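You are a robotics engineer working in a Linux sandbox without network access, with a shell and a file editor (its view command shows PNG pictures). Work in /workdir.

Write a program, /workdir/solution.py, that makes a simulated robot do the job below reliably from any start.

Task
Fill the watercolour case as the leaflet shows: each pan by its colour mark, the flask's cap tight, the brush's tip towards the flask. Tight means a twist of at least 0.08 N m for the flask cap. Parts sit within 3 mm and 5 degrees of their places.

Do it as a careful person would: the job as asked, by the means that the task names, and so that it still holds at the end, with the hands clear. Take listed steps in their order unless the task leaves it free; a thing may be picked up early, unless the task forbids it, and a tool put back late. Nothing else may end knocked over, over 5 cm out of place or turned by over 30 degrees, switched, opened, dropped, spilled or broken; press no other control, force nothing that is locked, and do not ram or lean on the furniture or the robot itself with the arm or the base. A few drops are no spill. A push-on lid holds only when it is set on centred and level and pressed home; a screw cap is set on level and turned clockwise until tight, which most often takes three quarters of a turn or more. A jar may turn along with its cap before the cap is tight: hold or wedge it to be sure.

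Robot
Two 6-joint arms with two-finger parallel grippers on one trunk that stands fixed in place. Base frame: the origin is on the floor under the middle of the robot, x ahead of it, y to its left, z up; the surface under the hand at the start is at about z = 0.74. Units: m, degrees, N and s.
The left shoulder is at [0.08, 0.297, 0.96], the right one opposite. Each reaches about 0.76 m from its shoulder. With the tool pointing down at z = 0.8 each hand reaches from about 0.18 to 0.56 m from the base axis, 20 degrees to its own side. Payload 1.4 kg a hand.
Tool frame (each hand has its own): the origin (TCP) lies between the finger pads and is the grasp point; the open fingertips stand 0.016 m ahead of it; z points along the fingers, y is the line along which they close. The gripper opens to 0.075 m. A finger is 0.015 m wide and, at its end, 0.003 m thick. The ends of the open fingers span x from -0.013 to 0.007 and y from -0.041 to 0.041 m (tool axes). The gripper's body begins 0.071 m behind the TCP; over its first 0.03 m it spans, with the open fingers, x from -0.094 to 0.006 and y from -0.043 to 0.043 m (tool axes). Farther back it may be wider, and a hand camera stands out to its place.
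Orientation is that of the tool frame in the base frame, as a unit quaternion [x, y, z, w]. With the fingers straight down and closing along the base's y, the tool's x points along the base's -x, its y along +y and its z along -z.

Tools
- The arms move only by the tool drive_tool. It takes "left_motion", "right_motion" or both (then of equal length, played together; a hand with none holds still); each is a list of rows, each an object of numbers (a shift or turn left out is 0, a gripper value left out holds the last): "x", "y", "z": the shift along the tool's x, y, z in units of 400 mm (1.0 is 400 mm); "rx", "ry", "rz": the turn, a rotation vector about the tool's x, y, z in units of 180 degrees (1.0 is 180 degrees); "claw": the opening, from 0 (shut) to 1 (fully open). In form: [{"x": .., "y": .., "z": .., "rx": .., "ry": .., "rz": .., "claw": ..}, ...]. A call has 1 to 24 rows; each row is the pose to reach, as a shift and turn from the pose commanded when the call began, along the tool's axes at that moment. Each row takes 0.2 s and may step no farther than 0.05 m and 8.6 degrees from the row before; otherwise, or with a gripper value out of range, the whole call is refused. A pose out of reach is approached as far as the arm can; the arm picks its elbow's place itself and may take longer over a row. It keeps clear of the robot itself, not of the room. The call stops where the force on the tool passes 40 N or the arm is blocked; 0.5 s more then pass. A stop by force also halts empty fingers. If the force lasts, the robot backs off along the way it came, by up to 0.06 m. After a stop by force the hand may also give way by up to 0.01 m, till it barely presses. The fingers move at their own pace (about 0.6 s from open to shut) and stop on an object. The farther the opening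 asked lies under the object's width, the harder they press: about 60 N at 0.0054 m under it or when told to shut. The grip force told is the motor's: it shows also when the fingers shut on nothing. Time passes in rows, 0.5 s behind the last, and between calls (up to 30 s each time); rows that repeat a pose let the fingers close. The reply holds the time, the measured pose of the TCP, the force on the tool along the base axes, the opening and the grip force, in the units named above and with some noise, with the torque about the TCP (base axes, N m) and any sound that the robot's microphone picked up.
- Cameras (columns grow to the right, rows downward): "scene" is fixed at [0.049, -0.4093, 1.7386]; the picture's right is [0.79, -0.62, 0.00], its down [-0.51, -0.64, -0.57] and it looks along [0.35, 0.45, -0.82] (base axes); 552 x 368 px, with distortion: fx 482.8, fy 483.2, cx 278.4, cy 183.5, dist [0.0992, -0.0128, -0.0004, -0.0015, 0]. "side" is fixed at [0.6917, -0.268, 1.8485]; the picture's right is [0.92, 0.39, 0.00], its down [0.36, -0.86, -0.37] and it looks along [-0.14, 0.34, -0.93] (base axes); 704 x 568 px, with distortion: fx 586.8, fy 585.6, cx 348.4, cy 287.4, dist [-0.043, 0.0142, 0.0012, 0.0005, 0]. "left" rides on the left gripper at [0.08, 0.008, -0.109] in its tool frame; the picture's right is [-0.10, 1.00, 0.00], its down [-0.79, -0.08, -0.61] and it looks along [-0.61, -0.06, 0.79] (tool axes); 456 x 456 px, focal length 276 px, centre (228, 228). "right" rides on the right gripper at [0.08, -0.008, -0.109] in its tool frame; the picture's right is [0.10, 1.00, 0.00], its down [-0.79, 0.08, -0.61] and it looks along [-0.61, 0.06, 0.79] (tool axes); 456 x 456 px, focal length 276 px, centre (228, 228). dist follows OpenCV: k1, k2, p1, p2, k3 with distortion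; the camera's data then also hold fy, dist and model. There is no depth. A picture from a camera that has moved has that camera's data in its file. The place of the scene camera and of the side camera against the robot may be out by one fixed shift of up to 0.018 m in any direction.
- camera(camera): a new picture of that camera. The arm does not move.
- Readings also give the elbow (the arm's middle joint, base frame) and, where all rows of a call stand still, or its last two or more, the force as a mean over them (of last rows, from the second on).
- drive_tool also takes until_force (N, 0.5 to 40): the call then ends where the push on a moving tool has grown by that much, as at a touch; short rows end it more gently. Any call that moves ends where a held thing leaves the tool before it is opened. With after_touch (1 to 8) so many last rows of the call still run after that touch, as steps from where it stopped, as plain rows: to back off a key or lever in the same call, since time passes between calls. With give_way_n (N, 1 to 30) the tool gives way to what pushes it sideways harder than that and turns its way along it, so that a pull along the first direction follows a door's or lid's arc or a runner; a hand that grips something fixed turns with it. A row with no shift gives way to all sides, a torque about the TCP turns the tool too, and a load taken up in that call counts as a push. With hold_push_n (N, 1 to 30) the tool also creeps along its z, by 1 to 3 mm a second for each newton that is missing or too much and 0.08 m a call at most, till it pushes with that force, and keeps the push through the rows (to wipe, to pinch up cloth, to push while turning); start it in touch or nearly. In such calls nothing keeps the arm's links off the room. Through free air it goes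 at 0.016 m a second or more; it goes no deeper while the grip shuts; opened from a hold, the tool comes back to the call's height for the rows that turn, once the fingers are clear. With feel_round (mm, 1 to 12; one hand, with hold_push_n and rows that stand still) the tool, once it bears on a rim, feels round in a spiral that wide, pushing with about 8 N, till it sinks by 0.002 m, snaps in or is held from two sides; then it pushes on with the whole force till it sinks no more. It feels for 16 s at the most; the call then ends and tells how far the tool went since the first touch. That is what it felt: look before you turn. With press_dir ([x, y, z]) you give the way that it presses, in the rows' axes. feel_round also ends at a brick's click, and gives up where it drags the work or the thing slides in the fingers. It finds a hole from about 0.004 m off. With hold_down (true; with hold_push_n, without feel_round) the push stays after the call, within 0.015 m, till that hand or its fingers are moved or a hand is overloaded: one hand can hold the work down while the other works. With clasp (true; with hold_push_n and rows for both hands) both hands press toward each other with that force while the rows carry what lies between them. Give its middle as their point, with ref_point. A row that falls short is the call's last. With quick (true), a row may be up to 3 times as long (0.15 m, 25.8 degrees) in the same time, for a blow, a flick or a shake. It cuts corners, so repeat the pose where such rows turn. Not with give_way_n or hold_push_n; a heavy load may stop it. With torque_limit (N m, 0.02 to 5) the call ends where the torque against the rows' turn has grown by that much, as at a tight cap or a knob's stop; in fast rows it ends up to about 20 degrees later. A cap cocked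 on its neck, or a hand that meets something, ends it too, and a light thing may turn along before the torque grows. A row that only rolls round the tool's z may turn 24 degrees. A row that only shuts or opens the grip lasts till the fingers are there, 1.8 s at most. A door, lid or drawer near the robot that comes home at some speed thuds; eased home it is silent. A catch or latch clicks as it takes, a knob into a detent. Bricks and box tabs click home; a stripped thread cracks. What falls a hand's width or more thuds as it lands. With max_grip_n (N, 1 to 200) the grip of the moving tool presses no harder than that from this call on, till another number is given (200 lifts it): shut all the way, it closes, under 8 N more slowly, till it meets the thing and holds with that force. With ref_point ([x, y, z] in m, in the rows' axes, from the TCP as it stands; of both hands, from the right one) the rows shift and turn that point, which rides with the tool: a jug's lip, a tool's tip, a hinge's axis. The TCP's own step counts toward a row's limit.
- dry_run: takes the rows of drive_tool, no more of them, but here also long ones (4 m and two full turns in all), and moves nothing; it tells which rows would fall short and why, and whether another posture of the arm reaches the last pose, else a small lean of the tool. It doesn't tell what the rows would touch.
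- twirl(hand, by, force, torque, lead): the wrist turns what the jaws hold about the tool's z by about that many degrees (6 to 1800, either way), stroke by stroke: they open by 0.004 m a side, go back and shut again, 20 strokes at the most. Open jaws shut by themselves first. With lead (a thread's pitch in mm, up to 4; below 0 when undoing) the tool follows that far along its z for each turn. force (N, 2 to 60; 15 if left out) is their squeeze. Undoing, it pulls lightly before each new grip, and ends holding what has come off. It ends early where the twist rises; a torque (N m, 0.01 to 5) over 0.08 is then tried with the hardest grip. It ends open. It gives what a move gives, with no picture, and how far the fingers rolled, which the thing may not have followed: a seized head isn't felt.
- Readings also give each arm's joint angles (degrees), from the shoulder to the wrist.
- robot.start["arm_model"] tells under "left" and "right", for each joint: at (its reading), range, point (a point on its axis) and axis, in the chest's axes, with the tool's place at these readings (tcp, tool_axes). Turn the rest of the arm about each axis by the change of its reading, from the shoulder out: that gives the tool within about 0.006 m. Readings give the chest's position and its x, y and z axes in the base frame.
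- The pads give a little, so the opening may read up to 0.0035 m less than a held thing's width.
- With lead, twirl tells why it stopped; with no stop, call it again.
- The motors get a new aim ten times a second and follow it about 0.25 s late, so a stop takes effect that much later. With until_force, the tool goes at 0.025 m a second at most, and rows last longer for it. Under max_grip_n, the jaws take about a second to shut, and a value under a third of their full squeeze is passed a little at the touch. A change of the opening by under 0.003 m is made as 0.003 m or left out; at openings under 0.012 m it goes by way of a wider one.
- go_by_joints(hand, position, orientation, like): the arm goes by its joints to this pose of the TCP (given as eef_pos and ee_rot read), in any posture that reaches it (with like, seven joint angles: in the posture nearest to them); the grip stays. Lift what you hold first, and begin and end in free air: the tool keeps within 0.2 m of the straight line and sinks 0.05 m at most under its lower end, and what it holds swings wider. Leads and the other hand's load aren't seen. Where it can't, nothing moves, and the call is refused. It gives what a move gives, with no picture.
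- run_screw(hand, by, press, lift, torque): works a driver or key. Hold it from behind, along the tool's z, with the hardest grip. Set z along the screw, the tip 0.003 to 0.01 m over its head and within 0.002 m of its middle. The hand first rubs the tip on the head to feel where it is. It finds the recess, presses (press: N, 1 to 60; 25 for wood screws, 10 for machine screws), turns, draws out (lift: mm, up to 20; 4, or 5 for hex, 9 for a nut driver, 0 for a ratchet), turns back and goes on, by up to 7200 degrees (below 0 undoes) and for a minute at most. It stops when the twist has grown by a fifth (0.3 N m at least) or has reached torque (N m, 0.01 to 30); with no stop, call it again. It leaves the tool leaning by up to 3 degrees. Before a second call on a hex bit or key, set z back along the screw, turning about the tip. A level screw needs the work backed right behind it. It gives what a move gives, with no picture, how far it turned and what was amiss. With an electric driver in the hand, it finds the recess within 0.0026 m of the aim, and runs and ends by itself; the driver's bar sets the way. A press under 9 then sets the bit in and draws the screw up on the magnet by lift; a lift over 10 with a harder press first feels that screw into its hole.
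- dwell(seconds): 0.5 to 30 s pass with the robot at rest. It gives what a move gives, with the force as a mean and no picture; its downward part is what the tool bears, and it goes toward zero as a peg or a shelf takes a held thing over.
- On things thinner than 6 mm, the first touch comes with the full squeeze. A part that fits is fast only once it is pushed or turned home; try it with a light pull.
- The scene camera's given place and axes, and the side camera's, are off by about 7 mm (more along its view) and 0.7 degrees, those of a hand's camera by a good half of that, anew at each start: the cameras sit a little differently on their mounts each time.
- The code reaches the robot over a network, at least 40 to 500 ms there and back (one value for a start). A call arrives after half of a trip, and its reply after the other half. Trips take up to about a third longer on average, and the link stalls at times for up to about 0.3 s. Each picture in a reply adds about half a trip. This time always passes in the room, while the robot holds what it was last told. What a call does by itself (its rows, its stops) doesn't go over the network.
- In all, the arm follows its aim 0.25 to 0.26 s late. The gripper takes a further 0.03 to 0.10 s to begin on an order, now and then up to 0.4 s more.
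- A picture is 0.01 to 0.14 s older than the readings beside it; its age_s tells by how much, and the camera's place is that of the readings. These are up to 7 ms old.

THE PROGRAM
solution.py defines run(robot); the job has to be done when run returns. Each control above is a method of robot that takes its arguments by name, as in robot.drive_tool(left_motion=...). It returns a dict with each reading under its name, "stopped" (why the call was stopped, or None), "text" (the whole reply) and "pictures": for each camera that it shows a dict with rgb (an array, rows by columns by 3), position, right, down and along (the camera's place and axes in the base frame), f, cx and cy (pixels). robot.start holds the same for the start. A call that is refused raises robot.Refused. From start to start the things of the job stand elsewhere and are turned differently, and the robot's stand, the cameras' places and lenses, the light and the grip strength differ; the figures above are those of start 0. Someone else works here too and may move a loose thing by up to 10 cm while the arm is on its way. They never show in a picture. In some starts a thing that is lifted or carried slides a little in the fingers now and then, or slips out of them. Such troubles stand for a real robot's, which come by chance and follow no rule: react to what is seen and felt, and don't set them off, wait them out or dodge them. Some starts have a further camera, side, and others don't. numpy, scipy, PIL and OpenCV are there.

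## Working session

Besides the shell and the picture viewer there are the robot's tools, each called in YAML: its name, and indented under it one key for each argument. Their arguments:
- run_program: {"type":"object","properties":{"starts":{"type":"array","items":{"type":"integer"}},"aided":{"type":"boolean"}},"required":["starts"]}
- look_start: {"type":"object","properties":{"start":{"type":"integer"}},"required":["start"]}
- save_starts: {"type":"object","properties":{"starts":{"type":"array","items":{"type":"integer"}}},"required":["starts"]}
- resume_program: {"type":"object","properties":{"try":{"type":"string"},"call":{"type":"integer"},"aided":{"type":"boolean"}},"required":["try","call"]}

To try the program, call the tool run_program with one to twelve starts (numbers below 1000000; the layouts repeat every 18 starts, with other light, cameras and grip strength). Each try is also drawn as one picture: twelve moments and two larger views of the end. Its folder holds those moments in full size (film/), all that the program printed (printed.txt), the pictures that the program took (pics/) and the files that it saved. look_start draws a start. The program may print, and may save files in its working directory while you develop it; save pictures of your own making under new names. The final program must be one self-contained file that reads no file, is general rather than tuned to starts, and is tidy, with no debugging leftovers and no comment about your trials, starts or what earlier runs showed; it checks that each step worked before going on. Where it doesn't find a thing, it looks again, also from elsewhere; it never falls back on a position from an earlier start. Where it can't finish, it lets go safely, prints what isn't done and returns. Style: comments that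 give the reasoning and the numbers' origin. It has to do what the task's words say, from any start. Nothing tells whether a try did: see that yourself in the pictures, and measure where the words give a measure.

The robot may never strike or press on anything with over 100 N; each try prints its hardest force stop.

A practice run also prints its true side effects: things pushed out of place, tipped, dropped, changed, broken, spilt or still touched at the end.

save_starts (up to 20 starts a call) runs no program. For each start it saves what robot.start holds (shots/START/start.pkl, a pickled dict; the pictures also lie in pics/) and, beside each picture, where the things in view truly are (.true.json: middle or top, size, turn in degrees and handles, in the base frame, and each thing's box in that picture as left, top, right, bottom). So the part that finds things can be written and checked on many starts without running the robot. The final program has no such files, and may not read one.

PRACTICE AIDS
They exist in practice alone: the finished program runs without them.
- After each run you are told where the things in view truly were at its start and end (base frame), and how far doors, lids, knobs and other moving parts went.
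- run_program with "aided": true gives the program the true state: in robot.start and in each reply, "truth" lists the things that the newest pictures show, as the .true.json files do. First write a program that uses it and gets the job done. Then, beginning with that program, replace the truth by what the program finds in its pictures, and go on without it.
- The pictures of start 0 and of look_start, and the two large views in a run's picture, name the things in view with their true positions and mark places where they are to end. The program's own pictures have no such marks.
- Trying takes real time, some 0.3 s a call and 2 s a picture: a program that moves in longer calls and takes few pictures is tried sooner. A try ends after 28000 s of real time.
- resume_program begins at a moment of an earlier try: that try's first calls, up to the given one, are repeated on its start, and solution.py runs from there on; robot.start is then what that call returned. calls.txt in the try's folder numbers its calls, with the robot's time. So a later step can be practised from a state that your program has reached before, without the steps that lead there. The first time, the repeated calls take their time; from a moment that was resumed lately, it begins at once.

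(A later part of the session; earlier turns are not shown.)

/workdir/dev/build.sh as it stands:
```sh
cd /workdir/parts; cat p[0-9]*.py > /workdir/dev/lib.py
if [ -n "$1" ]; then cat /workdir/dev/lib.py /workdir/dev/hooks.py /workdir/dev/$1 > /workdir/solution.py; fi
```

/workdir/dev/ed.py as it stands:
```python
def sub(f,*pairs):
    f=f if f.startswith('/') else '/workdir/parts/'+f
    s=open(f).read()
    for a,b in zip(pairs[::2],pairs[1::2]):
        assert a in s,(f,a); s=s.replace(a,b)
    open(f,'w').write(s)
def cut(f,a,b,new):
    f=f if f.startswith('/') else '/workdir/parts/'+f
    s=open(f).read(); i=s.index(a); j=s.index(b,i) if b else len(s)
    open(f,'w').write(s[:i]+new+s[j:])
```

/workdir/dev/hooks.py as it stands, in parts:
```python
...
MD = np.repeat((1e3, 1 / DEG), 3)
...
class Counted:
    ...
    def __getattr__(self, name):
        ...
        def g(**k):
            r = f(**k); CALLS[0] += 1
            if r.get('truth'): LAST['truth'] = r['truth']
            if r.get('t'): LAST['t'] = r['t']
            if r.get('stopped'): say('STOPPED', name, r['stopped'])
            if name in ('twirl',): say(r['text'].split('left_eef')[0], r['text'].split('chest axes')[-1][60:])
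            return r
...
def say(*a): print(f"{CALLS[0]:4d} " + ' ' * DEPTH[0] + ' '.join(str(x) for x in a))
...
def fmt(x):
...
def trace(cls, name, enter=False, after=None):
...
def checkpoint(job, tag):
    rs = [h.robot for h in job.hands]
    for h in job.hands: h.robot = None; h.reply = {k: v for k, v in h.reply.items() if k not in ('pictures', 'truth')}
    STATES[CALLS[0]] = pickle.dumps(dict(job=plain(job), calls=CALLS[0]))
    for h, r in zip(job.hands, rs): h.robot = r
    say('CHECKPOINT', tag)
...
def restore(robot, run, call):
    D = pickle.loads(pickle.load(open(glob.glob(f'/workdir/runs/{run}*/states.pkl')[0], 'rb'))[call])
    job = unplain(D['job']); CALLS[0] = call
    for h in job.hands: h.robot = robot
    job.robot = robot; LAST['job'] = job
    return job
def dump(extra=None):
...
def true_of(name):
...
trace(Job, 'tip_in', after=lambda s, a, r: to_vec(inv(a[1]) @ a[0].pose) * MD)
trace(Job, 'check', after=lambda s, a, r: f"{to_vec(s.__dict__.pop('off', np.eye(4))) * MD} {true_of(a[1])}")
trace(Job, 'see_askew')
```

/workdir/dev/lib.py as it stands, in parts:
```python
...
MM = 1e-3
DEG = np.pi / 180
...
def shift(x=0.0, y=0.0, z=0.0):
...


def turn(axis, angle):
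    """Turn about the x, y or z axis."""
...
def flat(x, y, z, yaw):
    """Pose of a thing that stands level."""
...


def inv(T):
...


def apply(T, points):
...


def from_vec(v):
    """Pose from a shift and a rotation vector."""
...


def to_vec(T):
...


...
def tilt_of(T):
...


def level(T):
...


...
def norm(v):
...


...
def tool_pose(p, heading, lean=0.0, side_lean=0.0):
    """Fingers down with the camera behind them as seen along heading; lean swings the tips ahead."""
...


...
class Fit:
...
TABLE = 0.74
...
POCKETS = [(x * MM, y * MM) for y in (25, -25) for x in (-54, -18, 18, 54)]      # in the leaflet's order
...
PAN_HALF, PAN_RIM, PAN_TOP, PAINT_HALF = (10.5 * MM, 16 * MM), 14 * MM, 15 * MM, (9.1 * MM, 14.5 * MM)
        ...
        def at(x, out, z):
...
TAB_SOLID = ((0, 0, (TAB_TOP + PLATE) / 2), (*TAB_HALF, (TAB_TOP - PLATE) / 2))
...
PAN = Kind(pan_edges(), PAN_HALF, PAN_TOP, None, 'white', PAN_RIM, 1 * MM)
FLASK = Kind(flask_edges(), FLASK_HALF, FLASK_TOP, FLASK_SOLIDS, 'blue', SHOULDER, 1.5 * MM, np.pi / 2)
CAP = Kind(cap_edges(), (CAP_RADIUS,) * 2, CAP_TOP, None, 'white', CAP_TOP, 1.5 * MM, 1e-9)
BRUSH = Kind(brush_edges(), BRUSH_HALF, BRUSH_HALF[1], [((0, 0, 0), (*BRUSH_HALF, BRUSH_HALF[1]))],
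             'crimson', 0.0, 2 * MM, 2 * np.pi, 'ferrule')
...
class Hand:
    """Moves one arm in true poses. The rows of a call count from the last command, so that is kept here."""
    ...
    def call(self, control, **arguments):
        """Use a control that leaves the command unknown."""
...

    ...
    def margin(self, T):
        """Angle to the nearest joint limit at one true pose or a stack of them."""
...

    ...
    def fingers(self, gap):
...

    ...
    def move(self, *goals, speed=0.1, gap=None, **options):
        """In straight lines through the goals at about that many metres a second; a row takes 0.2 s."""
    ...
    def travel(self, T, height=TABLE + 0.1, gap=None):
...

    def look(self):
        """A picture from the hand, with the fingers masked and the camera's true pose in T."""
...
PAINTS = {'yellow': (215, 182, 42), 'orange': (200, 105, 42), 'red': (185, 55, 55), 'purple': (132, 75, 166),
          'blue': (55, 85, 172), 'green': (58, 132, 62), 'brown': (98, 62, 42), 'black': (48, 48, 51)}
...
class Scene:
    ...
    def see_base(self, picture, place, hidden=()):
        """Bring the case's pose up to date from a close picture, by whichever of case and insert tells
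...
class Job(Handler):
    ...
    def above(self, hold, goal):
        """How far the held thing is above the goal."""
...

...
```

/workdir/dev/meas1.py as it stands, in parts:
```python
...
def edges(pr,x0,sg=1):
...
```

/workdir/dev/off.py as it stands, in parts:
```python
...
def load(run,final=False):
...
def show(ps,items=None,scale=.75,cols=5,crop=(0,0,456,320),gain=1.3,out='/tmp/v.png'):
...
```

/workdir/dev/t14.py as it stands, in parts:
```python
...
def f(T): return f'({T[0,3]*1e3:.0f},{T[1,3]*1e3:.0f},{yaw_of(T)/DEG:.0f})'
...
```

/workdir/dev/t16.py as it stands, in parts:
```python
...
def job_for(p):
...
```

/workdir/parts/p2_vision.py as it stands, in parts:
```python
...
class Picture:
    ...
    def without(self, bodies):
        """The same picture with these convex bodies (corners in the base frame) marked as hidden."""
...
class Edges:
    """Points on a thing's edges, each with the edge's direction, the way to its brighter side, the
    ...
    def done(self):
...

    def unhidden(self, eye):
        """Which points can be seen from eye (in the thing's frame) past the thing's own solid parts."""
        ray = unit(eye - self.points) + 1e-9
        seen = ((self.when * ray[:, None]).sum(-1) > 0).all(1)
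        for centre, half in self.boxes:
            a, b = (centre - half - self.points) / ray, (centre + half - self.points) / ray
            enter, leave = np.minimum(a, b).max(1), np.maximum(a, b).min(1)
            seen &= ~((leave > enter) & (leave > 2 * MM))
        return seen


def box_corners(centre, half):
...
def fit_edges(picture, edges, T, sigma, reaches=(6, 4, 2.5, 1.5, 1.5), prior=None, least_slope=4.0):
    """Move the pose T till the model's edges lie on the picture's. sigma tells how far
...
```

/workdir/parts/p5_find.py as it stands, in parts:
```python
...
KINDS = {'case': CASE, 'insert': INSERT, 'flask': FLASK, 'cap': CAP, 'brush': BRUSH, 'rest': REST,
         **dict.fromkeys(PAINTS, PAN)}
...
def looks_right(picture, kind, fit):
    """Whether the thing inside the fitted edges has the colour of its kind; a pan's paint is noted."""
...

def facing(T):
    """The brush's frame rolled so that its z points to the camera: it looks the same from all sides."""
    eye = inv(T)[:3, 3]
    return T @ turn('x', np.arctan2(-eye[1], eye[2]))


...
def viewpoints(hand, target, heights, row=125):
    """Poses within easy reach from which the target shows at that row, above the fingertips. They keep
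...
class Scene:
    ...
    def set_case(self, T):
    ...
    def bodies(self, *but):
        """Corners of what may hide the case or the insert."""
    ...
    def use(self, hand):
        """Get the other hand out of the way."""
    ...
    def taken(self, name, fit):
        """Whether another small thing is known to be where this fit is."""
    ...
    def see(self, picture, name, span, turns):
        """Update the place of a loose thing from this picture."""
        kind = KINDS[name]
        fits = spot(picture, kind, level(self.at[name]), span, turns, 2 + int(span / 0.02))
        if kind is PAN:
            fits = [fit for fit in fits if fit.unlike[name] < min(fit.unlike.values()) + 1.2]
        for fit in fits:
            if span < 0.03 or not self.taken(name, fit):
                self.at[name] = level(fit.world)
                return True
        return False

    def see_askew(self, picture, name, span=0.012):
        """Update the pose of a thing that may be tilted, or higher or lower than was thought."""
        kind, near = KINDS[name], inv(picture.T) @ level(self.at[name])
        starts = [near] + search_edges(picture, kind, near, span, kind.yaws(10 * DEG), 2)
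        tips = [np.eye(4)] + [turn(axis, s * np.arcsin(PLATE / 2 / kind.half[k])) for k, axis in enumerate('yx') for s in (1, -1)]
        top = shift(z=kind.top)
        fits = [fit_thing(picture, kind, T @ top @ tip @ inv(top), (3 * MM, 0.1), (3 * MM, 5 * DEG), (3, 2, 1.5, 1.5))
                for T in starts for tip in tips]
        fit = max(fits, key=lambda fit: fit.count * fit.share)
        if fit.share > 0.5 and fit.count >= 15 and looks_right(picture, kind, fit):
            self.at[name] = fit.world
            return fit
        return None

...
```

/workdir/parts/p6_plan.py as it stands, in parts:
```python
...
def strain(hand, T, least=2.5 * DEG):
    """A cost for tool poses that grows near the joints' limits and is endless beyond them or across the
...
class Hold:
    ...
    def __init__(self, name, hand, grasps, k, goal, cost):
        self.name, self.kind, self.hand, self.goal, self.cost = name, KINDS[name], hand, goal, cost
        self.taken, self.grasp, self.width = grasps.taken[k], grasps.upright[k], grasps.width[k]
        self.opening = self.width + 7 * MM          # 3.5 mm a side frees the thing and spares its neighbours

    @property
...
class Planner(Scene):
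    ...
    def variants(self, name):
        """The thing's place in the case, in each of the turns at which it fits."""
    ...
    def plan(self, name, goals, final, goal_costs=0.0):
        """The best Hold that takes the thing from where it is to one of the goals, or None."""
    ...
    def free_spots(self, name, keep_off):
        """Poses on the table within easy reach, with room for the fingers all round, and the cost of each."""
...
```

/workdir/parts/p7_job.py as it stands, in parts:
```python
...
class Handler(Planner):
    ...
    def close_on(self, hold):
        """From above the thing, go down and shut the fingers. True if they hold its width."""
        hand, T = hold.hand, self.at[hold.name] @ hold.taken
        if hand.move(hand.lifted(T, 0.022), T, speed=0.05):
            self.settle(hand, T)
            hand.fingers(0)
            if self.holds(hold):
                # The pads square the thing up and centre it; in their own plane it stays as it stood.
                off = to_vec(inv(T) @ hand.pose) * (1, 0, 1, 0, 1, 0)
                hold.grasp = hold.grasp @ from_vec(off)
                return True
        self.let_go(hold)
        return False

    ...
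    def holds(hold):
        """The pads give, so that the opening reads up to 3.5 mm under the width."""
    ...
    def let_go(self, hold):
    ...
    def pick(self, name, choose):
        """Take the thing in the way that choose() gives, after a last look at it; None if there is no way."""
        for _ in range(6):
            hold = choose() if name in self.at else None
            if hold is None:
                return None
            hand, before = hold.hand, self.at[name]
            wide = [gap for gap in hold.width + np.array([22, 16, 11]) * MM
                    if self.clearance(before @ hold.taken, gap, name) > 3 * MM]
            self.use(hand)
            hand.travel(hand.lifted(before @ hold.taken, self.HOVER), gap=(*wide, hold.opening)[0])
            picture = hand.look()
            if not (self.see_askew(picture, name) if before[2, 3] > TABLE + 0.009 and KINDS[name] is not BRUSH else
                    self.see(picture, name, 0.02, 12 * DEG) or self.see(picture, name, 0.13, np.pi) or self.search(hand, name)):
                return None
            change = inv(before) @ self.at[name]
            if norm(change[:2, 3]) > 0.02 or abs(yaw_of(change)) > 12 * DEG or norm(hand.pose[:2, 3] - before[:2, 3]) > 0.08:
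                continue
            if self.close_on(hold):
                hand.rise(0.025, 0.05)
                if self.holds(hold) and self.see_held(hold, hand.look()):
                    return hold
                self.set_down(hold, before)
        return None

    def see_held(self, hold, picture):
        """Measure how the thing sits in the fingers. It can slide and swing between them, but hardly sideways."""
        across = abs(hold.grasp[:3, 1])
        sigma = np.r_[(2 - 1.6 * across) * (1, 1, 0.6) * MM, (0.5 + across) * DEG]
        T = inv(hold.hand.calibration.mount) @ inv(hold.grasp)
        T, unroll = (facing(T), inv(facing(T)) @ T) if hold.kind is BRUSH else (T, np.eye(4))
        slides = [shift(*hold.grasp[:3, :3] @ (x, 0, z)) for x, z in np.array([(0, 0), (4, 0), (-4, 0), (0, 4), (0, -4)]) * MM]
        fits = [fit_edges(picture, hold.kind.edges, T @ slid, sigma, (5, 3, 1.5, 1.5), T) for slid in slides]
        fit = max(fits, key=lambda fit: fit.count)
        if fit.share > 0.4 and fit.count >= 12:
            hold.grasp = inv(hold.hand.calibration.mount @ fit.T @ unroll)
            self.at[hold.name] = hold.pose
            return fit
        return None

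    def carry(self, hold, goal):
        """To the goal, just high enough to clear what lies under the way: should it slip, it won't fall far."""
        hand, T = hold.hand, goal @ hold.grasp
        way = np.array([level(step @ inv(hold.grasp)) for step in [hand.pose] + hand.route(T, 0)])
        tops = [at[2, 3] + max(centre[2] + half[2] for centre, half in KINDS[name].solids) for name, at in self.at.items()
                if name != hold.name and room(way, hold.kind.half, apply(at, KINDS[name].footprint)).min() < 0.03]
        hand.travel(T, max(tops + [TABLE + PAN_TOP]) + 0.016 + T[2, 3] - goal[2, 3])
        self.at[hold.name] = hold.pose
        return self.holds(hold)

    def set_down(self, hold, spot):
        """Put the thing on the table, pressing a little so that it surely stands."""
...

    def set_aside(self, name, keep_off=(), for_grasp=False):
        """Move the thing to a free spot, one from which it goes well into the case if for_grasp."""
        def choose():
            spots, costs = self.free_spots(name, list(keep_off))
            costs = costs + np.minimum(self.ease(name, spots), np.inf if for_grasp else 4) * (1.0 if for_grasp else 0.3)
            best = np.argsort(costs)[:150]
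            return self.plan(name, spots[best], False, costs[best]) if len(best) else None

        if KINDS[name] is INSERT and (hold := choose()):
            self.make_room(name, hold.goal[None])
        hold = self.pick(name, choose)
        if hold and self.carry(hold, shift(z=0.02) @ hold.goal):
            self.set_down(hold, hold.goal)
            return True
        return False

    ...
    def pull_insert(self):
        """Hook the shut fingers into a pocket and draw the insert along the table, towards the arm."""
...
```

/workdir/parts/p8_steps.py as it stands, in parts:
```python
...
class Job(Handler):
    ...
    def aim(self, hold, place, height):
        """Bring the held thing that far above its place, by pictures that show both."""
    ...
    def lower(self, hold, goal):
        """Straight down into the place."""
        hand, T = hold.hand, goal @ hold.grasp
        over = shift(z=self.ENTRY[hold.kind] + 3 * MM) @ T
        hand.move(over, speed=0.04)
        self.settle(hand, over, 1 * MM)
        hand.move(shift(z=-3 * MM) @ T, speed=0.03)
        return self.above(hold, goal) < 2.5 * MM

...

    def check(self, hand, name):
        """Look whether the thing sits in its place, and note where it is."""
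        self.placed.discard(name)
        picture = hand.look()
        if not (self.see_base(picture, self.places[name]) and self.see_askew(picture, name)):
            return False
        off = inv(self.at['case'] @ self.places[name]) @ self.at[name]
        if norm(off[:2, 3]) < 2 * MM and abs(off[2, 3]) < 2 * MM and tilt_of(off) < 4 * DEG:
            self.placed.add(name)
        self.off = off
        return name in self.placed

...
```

View /tmp/v.png

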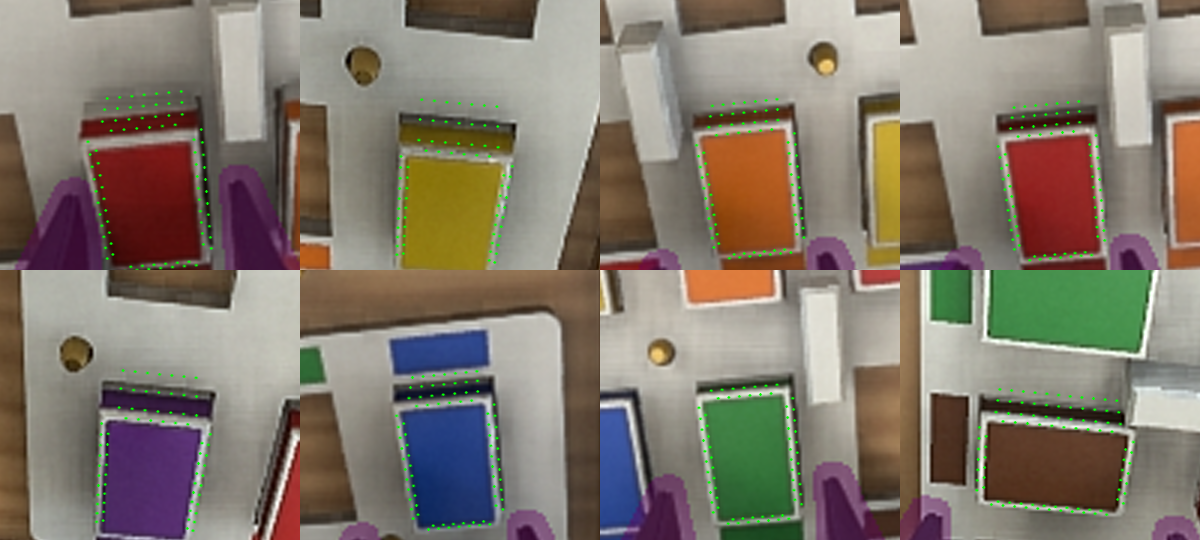

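```bash
cd /workdir/dev; python - <<'EOF'
from ed import *
sub('p2_vision.py','''    def unhidden(self, eye):''','''    def above(self, height):
        """Only the edges that still show when the thing is sunk this deep into something."""
        other = Edges()
        other.rows, other.boxes = [row for row in self.rows if row[0][2] > height], self.boxes
        return other.done()

    def unhidden(self, eye):''')
EOF
sh build.sh; cat > t17.py <<'EOF'
from t16 import *
E=PAN.edges.above(8*MM)
def tr(p):
    t=p.truth; return t['things'] if isinstance(t,dict) else t
for run in ('018','019'):
  ps,_=load(run)
  for p in ps:
    if not p.truth or p.gap<.025: continue
    t=tr(p); ins=[x for x in t if x['name']=='pan insert']
    if not ins: continue
    I=flat(*ins[0]['centre'][:2],ins[0]['foot_top_z'][0],ins[0]['yaw']*DEG)
    out=[]
    for x in t:
        if x['name']!='paint pan': continue
        l=apply(inv(I),np.array(x['centre'])); k=np.argmin(norm(np.array(POCKETS)-l[:2])); n=list(PAINTS)[k]
        if not(norm(np.array(POCKETS[k])-l[:2])<.01 and l[2]<.018): continue
        j=job_for(p)
        if not j.see_base(p,j.places[n]): out.append(n[:3]+':nobase'); continue
        T=inv(p.T)@j.at['case']@j.places[n]
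        v=p.without([apply(j.at['insert'],box_corners(*TAB_SOLID))])
        home=fit_edges(v,E,T,np.array([.7*MM,.7*MM,.4*MM,.5*DEG,.5*DEG,1*DEG]),(3,2,1.5,1.5))
        top=shift(z=PAN_RIM)
        free=fit_edges(v,E,home.T,np.array([3*MM,3*MM,3*MM,8*DEG,8*DEG,5*DEG]),(4,3,2,1.5,1.5))
        o=to_vec(inv(T)@home.T)*MD; f=inv(T)@free.T
        if home.count or 1: out.append(f"{n[:3]}{x['tilt']}:{home.count}/{home.share:.2f}/{home.whole:.2f} d{norm(o[:2]):.1f} f{free.count} t{tilt_of(f)/DEG:.0f} z{f[2,3]*1e3:.0f}")
    if out: print(run,p.number,' | '.join(out))
EOF
python t17.py | cut -c1-330
```

```text
018 0 yel:nobase | ora:nobase
018 3 yel12:28/0.41/0.41 d1.2 f37 t10 z-0 | ora12:46/0.69/0.68 d0.8 f53 t6 z4 | red12:47/0.71/0.69 d0.7 f54 t6 z5
018 4 yel12:0/0.00/0.00 d0.0 f0 t0 z0 | ora12:0/0.00/0.00 d0.0 f0 t0 z0 | red12:0/0.00/0.00 d0.0 f0 t0 z0
019 4 yel0:52/0.95/0.95 d1.1 f52 t2 z0
019 5 yel0:52/0.95/0.95 d0.7 f52 t1 z1
019 9 yel0:66/0.97/0.97 d0.4 f66 t1 z0
019 10 yel0:0/0.00/0.00 d0.0 f0 t0 z0
019 13 yel0:68/1.00/1.00 d0.9 f66 t3 z-0 | ora0:68/1.00/1.00 d0.4 f68 t0 z0
019 14 yel:nobase | ora:nobase
019 17 yel0:64/0.94/0.94 d0.8 f64 t1 z-1 | ora0:68/1.00/1.00 d0.1 f67 t2 z-2 | red0:68/1.00/1.00 d1.0 f68 t1 z-1
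019 18 yel0:12/1.00/0.35 d0.6 f12 t1 z1 | ora0:8/1.00/0.24 d0.6 f9 t1 z1 | red0:33/1.00/0.97 d0.8 f33 t1 z1
019 22 yel0:27/0.79/0.79 d0.7 f27 t0 z1 | ora0:44/0.92/0.80 d0.4 f43 t1 z-1 | red0:50/0.91/0.91 d1.0 f48 t2 z-1 | pur0:55/1.00/1.00 d0.6 f55 t1 z-1
019 23 yel0:33/0.60/0.60 d1.0 f33 t3 z-0 | ora0:47/0.94/0.85 d0.3 f48 t4 z-2 | red0:54/0.98/0.98 d0.9 f55 t3 z-1 | pur0:55/1.00/1.00 d0.6 f55 t1 z-0
019 28 yel0:43/0.63/0.63 d0.7 f40 t2 z-1 | ora0:61/0.94/0.90 d0.1 f63 t1 z-1 | red0:67/0.99/0.99 d0.9 f68 t2 z-2 | pur0:68/1.00/1.00 d0.8 f68 t1 z-0
019 29 yel0:47/1.00/0.69 d0.7 f47 t2 z1 | ora0:10/0.67/0.15 d0.5 f12 t6 z1 | red0:0/0.00/0.00 d0.0 f0 t0 z0 | pur0:0/0.00/0.00 d0.0 f0 t0 z0
019 33 yel0:45/0.87/0.82 d1.1 f46 t3 z0 | ora0:0/0.00/0.00 d0.0 f0 t0 z0 | red0:44/0.98/0.80 d0.9 f45 t5 z-2 | pur0:46/0.84/0.84 d0.6 f46 t1 z2 | blu0:68/1.00/1.00 d0.8 f68 t2 z0
019 34 yel:nobase | ora:nobase | red:nobase | pur:nobase | blu:nobase
019 38 yel0:60/0.88/0.88 d0.6 f60 t4 z-2 | ora0:68/1.00/1.00 d0.4 f68 t1 z0 | red0:67/0.99/0.99 d0.1 f62 t4 z-1 | pur0:68/1.00/1.00 d0.1 f66 t4 z1 | blu0:60/1.00/0.88 d0.1 f60 t2 z-2 | gre0:68/1.00/1.00 d0.7 f68 t1 z-0
019 39 yel:nobase | ora:nobase | red:nobase | pur:nobase | blu:nobase | gre:nobase
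019 40 yel:nobase | ora:nobase | red:nobase | pur:nobase | blu:nobase | gre:nobase
019 41 yel0:62/0.91/0.91 d0.9 f62 t1 z0 | ora0:68/1.00/1.00 d0.3 f68 t1 z0 | red0:58/0.92/0.85 d0.6 f58 t1 z0 | pur0:34/1.00/0.72 d0.5 f34 t2 z2 | blu0:57/0.84/0.84 d0.4 f59 t3 z-0 | gre0:63/0.95/0.93 d0.2 f62 t0 z-1
019 42 yel0:65/0.96/0.96 d0.8 f63 t2 z-0 | ora0:66/0.97/0.97 d0.2 f66 t1 z0 | red0:60/0.92/0.88 d0.5 f61 t1 z0 | pur0:31/1.00/0.66 d0.4 f30 t2 z1 | blu0:55/0.81/0.81 d0.3 f50 t4 z-0 | gre0:55/0.83/0.81 d0.1 f58 t2 z-2
019 43 yel0:60/0.88/0.88 d0.2 f61 t2 z0 | ora0:64/0.94/0.94 d0.5 f64 t2 z1 | red0:62/0.95/0.91 d0.7 f60 t1 z0 | pur0:29/1.00/0.62 d0.8 f28 t2 z1 | blu0:51/0.75/0.75 d0.3 f55 t8 z-0 | gre0:57/0.86/0.84 d0.7 f61 t2 z-2 | bro0:67/1.00/0.99 d0.2 f67 t1 z-0
019 44 yel:nobase | ora:nobase | red:nobase | pur:nobase | blu:nobase | gre:nobase | bro:nobase
019 50 yel0:53/0.78/0.78 d0.5 f51 t3 z-3 | ora0:61/0.95/0.90 d0.4 f59 t5 z-4 | red0:20/0.95/0.29 d0.5 f20 t4 z-1 | pur0:64/0.94/0.94 d0.6 f64 t0 z-1 | blu0:65/0.96/0.96 d0.2 f65 t0 z-1 | gre0:67/0.99/0.99 d0.2 f68 t1 z-2 | bro0:65/1.00/0.96 d0.7 f65 t3 z-1 | bla0:67/0.99/0.99 d0.8 f67 t0 z-1
019 51 yel0:47/0.85/0.85 d0.4 f45 t3 z-2 | ora0:50/1.00/0.91 d0.3 f49 t6 z-4 | red0:29/0.97/0.53 d0.4 f29 t5 z-1 | pur0:54/0.98/0.98 d0.4 f54 t1 z0 | blu0:63/0.93/0.93 d0.2 f62 t1 z-2 | gre0:66/0.97/0.97 d0.2 f66 t1 z-2 | bro0:65/1.00/0.96 d0.6 f65 t0 z-1 | bla0:68/1.00/1.00 d0.8 f68 t1 z-1
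019 52 yel0:49/0.89/0.89 d0.5 f51 t5 z-4 | ora0:52/0.98/0.95 d0.4 f53 t4 z-2 | red0:34/1.00/0.62 d0.3 f34 t2 z-0 | pur0:53/0.96/0.96 d0.6 f53 t3 z-2 | blu0:67/0.99/0.99 d0.2 f66 t1 z-2 | gre0:66/0.97/0.97 d0.2 f62 t3 z-2 | bro0:67/0.99/0.99 d0.5 f65 t2 z-1 | bla0:67/0.99/0.99 d0.9 f65 t1 z-1
019 53 yel:nobase | ora:nobase | red:nobase | pur:nobase | blu:nobase | gre:nobase | bro:nobase | bla:nobase
019 54 yel:nobase | ora:nobase | red:nobase | pur:nobase | blu:nobase | gre:nobase | bro:nobase | bla:nobase
019 55 yel:nobase | ora:nobase | red:nobase | pur:nobase | blu:nobase | gre:nobase | bro:nobase | bla:nobase
```

```bash
cd /workdir/dev; cat > t18.py <<'EOF'
from off import *
ps,_=load('016',True)
show([ps[k] for k in (6,7,14,15)],scale=1.3,cols=2)
for k in (6,7,14,15): print(k,ps[k].T[:3,3],ps[k].T[:3,2])
EOF
python t18.py
```

```text
6 [ 0.43 -0.4   1.07] [ 0.86 -0.14 -0.49]
7 [ 0.41 -0.14  1.07] [ 0.76  0.44 -0.48]
14 [0.41 0.4  1.07] [ 0.83  0.21 -0.52]
15 [0.39 0.15 1.08] [ 0.77 -0.37 -0.52]
```

View /tmp/v.png

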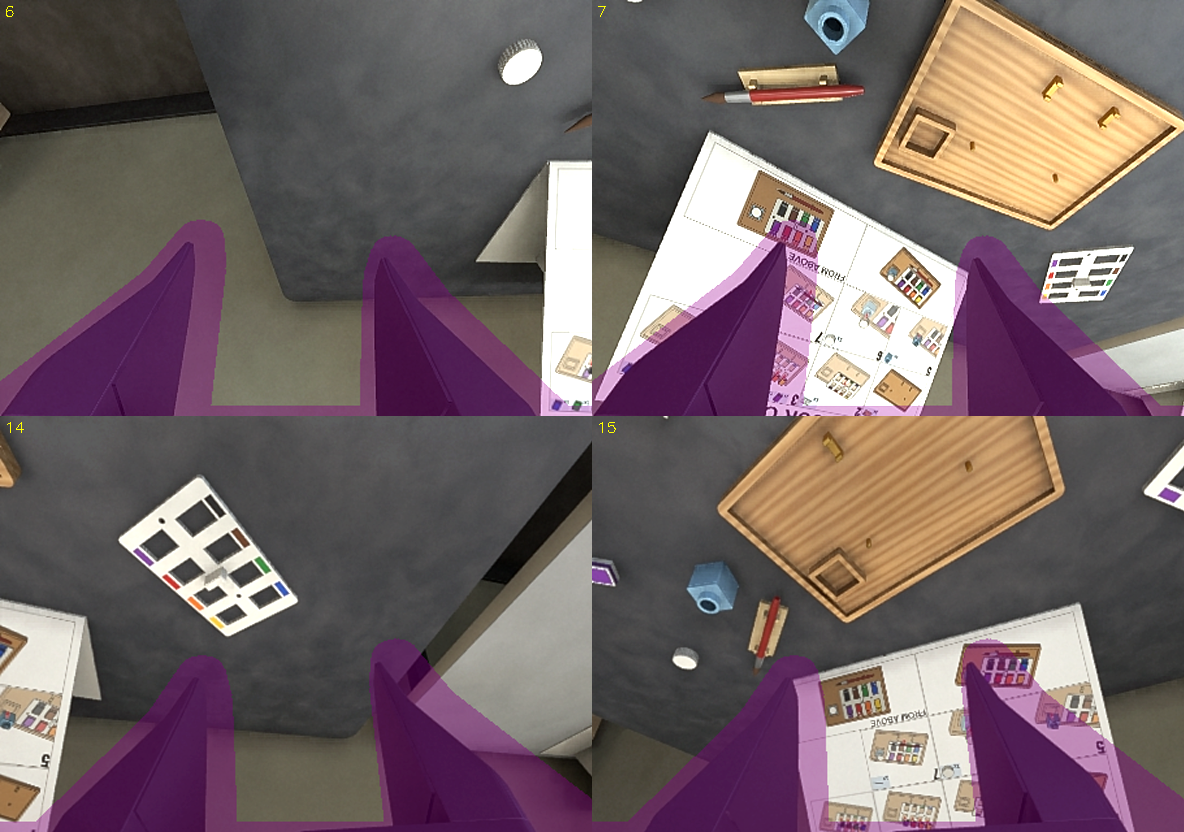

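```bash
cd /workdir/dev; python - <<'EOF'
from ed import *
# held things: fixed prior
sub('p6_plan.py','''        self.taken, self.grasp, self.width = grasps.taken[k], grasps.upright[k], grasps.width[k]
''','''        self.taken, self.grasp, self.width = grasps.taken[k], grasps.upright[k], grasps.width[k]
        self.expected = self.grasp
''')
sub('p7_job.py','''                hold.grasp = hold.grasp @ from_vec(off)
''','''                hold.grasp = hold.expected = hold.grasp @ from_vec(off)
''')
cut('p7_job.py','    def see_held(self','    def carry(self','''    def see_held(self, hold, picture):
        """Measure how the thing sits in the fingers. It can slide and swing between them, but hardly sideways."""
        across = abs(hold.grasp[:3, 1])
        sigma = np.r_[(2 - 1.6 * across) * (1, 1, 0.6) * MM, (0.5 + across) * DEG]
        T, prior = (inv(grasp @ hold.hand.calibration.mount) for grasp in (hold.grasp, hold.expected))
        roll = inv(T) @ facing(T) if hold.kind is BRUSH else np.eye(4)
        slides = [shift(*hold.grasp[:3, :3] @ (x, 0, z)) for x, z in np.array([(0, 0), (4, 0), (-4, 0), (0, 4), (0, -4)]) * MM]
        fits = [fit_edges(picture, hold.kind.edges, T @ slid @ roll, sigma, (5, 3, 1.5, 1.5), prior @ roll) for slid in slides]
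        fit = max(fits, key=lambda fit: fit.count)
        if fit.share > 0.4 and fit.count >= 12:
            hold.grasp = inv(hold.hand.calibration.mount @ fit.T @ inv(roll))
            self.at[hold.name] = hold.pose
            return fit
        return None

''')
sub('p7_job.py','''                if self.holds(hold) and self.see_held(hold, hand.look()):
                    return hold
                self.set_down(hold, before)
''','''                if self.holds(hold):
                    self.see_held(hold, hand.look())
                    return hold
                self.let_go(hold)
''')
cut('p8_steps.py','    def check(self',None,'''    def screw(self, hold):
        hand = hold.hand
        for _ in range(3):
            hand.call(hand.robot.twirl, hand=hand.side, by=720, force=15, torque=0.15, lead=3)
            if 'twist' in hand.reply['text']:
                return True
        return False

    def sits(self, picture, name):
        """Whether the picture shows the thing in its place. One that rests on a rim is so tilted or raised
        that a third of its edges miss."""
        kind, place = KINDS[name], self.places[name]
        if not self.see_base(picture, place):
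            return False
        T = inv(picture.T) @ self.at['case'] @ place
        T = facing(T) if kind is BRUSH else T
        taller = [other for other in self.at if KINDS[other] is kind or {name, other} == {'flask', 'cap'}]
        view = picture.without(self.bodies(*taller, 'insert'))
        edges = kind.edges.above(self.ENTRY[kind] + 2 * MM) if kind in (PAN, FLASK) else kind.edges
        fit = self.fit = fit_edges(view, edges, T, np.array([0.7 * MM, 0.7 * MM, 0.5 * MM, 0.5 * DEG, 0.5 * DEG, 1 * DEG]), (4, 2, 1.5, 1.5))
        self.off = inv(T) @ fit.T
        return (fit.share > 0.82 and fit.whole > 0.4 and norm((inv(T) @ fit.T)[:3, 3]) < 2.3 * MM
                and looks_right(view, kind, fit) and is_named(name, fit))

    def check(self, hand, name):
        """Look whether the thing sits in its place, from where the hand is and, if need be, from elsewhere."""
        self.placed.discard(name)
        self.at[name] = self.at['case'] @ self.places[name]
        views = viewpoints(hand, self.at[name][:3, 3], TABLE + np.array([0.09, 0.12]), row=170)
        for T in [None] + [T for _, T in views[:1]]:
            if T is not None:
                hand.travel(T, gap=Hand.FULL_GAP)
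            if self.sits(hand.look(), name):
                self.placed.add(name)
                self.set_case(self.at['case'])
                return True
        return False

    def put_in(self, hold):
        """Seat the held thing and let go of it."""
        hand, place = hold.hand, inv(self.at['case']) @ hold.goal
        height = self.ENTRY[hold.kind] + 18 * MM
        self.carry(hold, shift(z=height) @ hold.goal)
        for _ in range(3):
            if not (self.holds(hold) and self.aim(hold, place, height)):
                break
            goal = self.at['case'] @ place
            if (self.tip_in if hold.kind in (PAN, FLASK) else self.lower)(hold, goal):
                tight = hold.kind is not CAP or self.screw(hold)
                self.let_go(hold)
                return self.check(hand, hold.name) and tight
            hand.move(shift(z=height) @ goal @ hold.grasp, speed=0.05)
        self.put_back(hold)
        return False

    def install(self, name):
        hold = self.pick(name, lambda: self.plan(name, self.at['case'] @ self.variants(name), True))
        return bool(hold) and self.put_in(hold)

    def bring_within_reach(self, name):
        """There is no one grasp that takes the thing from where it is into its place; change that."""
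        return self.set_aside(name, for_grasp=True) or (name == 'insert' and self.pull_insert())

    def achieve(self, name):
        for _ in range(6):
            if self.plan(name, self.at['case'] @ self.variants(name), True) is None:
                if not self.bring_within_reach(name):
                    return False
            elif self.install(name):
                return True
        return False
''')
sub('p8_steps.py','self.above(hold, goal) < 2.5 * MM','self.above(hold, goal) < 4 * MM')
sub('p7_job.py','''    def set_aside(self''','''    def put_back(self, hold):
        """Empty the hand: what it still holds goes to the nearest free spot."""
        if self.holds(hold):
            spots, costs = self.free_spots(hold.name, [])
            spots = spots[:, None] @ np.array([np.eye(4), turn('z', np.pi)])
            costs = costs[:, None] + strain(hold.hand, spots @ hold.grasp)
            spot = spots[np.unravel_index(costs.argmin(), costs.shape)]
            if self.carry(hold, shift(z=0.02) @ spot):
                return self.set_down(hold, spot)
        self.let_go(hold)

    def set_aside(self''')
sub('p5_find.py','''def facing(T):''','''def is_named(name, fit):
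    """Whether a pan's paint is about as like that one as any other."""
    return name not in PAINTS or fit.unlike[name] < min(fit.unlike.values()) + 1.2


def facing(T):''','''        fits = spot(picture, kind, level(self.at[name]), span, turns, 2 + int(span / 0.02))
        if kind is PAN:
            fits = [fit for fit in fits if fit.unlike[name] < min(fit.unlike.values()) + 1.2]
        for fit in fits:
            if span < 0.03 or not self.taken(name, fit):''','''        for fit in spot(picture, kind, level(self.at[name]), span, turns, 2 + int(span / 0.02)):
            if is_named(name, fit) and (span < 0.03 or not self.taken(name, fit)):''',
'''fit.count >= 15 and looks_right(picture, kind, fit):''','''fit.count >= 15 and looks_right(picture, kind, fit) and is_named(name, fit):''')
sub('/workdir/dev/hooks.py',"""trace(Job, 'check', after=lambda s, a, r: f"{to_vec(s.__dict__.pop('off', np.eye(4))) * MD} {true_of(a[1])}")""",
"""trace(Job, 'sits', after=lambda s, a, r: f"{fmt(s.__dict__.pop('fit', None))} {to_vec(s.__dict__.pop('off', np.eye(4))) * MD} {true_of(a[1])}")
trace(Job, 'screw'); trace(Job, 'put_back', True); trace(Job, 'achieve', True)""",
"""say(r['text'].split('left_eef')[0], r['text'].split('chest axes')[-1][60:])""","""say(r['text'], {k: v for k, v in r.items() if k not in ('text', 'truth', 'pictures') and not k.startswith(('left', 'right', 'chest'))})""")
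EOF
cat > x5.py <<'EOF'
def run(robot):
    robot = Counted(robot)
    try:
        job = restore(robot, '017', 156)
        hand = job.hands[1]; job.use(hand)
        for p, h, lean in (((0.56, -0.13, 0.9), 15, 25), ((0.60, -0.12, 0.87), 15, 30)):
            T = tool_pose(p, h * DEG, lean * DEG); say('margin', hand.margin(T) / DEG)
            hand.travel(T, gap=0.075); hand.look()
        for name in ('flask', 'brush', 'cap'):
            job.achieve(name)
            checkpoint(job, name)
    finally: dump()
EOF
sh build.sh x5.py; grep -n "true_of\|def fmt" hooks.py | head -3
```

```text
22:def fmt(x):
82:def true_of(name):
94:trace(Handler, 'see', after=lambda s, a, r: fp(s.at[a[1]]) + true_of(a[1]))
```

resume_program:
  try: "runs/017_start0"
  call: 156
  aided: true

```text
start 0: the program crashed; ended at 726 s after 269 calls; force stops 0; side effects: none; picture: runs/020_start0/film.png
truly, at the start (base frame, m): watercolour case middle [0.559, 0.084, 0.752], turned -81.0 degrees; pan insert middle [0.685, 0.38, 0.751], turned -135.0 degrees; paint pan middle [0.43, -0.175, 0.747], turned -92.0 degrees; paint pan middle [0.343, 0.266, 0.747], turned -132.0 degrees; paint pan middle [0.479, 0.376, 0.747], turned 111.0 degrees; paint pan middle [0.485, -0.216, 0.747], turned 139.0 degrees; paint pan middle [0.38, 0.209, 0.747], turned 167.0 degrees; paint pan middle [0.415, -0.031, 0.747], turned 119.0 degrees; paint pan middle [0.399, -0.229, 0.747], turned 82.0 degrees; paint pan middle [0.449, 0.323, 0.747], turned 117.0 degrees; water flask middle [0.551, -0.118, 0.764], turned 71.0 degrees; wash brush middle [0.641, -0.135, 0.757], turned -53.0 degrees; flask cap middle [0.622, -0.259, 0.747], turned 102.0 degrees
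truly, at the end (base frame, m): watercolour case middle [0.421, 0.026, 0.752], turned -50.0 degrees; pan insert middle [0.416, 0.061, 0.763], turned -50.0 degrees; paint pan middle [0.43, -0.175, 0.747], turned -92.0 degrees; paint pan middle [0.343, 0.266, 0.747], turned -132.0 degrees; paint pan middle [0.479, 0.376, 0.747], turned 111.0 degrees; paint pan middle [0.485, -0.216, 0.747], turned 139.0 degrees; paint pan middle [0.38, 0.209, 0.747], turned 167.0 degrees; paint pan middle [0.306, -0.115, 0.747], turned -60.0 degrees; paint pan middle [0.399, -0.229, 0.747], turned 82.0 degrees; paint pan middle [0.449, 0.323, 0.747], turned 117.0 degrees; water flask middle [0.535, -0.16, 0.764], turned 89.0 degrees; wash brush middle [0.369, -0.001, 0.764], turned -50.0 degrees; flask cap middle [0.535, -0.16, 0.791], turned -66.0 degrees; leaflet middle [0.853, 0.01, 0.873], turned -97.0 degrees
 w29 lean0 c3.2 gap27.8> (88.0,30.0,-689.6,-90.0) 28.0m = True 
 338     settle right (496.5,-21.2,82.1,56.7) 1.0m = 1.0m [ 0.9  0.3 -0.4]
 339     lower <cap right w29 lean0 c3.2 gap27.8> (496.2,-21.3,50.3,-139.4) = False [-1.7  0.8 12.3  0.2  1.  -0. ]
 341     see_held <cap right w29 lean0 c3.2 gap27.8> p48 = fit23/0.82 [-0.   0.   0.2 -0.2  0.1 -0. ]
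 341     see_base p48 (88.0,30.0,-689.6,-90.0) = True (415.8,26.4,-0.3,-49.3)true(421,26,0,-50,t0)
 341     aim <cap right w29 lean0 c3.2 gap27.8> (88.0,30.0,-689.6,-90.0) 28.0m = True 
 345     settle right (496.4,-20.7,82.0,36.1) 1.0m = 2.2m [ 0.5  0.2 -2.2]
 346     lower <cap right w29 lean0 c3.2 gap27.8> (496.0,-20.7,50.1,-139.3) = False [ 0.   0.1  8.6  0.3  0.3 -0.1]
 347    > put_back <cap right w29 lean0 c3.2 gap27.8>
 348      carry <cap right w29 lean0 c3.2 gap27.8> (530.0,-160.0,20.0,180.0) = True 
 351    < put_back = None 
 351   < put_in = False 
 351  < install = False 
 351  > install cap
 351   > pick cap 
 354     see p49 cap 20.0m 209.4m = False (529.1,-159.6,0.0,-179.9)true(535,-160,44,-66,t0)
 354     see p49 cap 130.0m 3141.6m = False (529.1,-159.6,0.0,-179.9)true(535,-160,44,-66,t0)
 354    > search right cap
 356      see p50 cap 160.0m 3141.6m = False (529.1,-159.6,0.0,-179.9)true(535,-160,44,-66,t0)
 358      see p51 cap 160.0m 3141.6m = False (529.1,-159.6,0.0,-179.9)true(535,-160,44,-66,t0)
 425    < search = False 
 425   < pick = None 
 425  < install = False 
Traceback (most recent call last):
  File "solution.py", line 1813, in run
    job.achieve(name)
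    ~~~~~~~~~~~^^^^^^
  File "solution.py", line 1735, in g
    try: r = f(self, *a, **k)
             ~^^^^^^^^^^^^^^^
  File "solution.py", line 1693, in achieve
    if self.plan(name, self.at['case'] @ self.variants(name), True) is None:
       ~~~~~~~~~^^^^^^^^^^^^^^^^^^^^^^^^^^^^^^^^^^^^^^^^^^^^^^^^^^^
  File "solution.py", line 1262, in plan
    total = np.array([sum(self.costs(hand, name, goals, final)) + np.reshape(goal_costs, (-1, 1)) for hand in self.hands])
                          ~~~~~~~~~~^^^^^^^^^^^^^^^^^^^^^^^^^^
  File "solution.py", line 1257, in costs
    return strain(hand, self.at[name] @ grasps.taken), np.where(usable, putting, np.inf)
                        ~~~~~~~^^^^^^
KeyError: 'cap'
```

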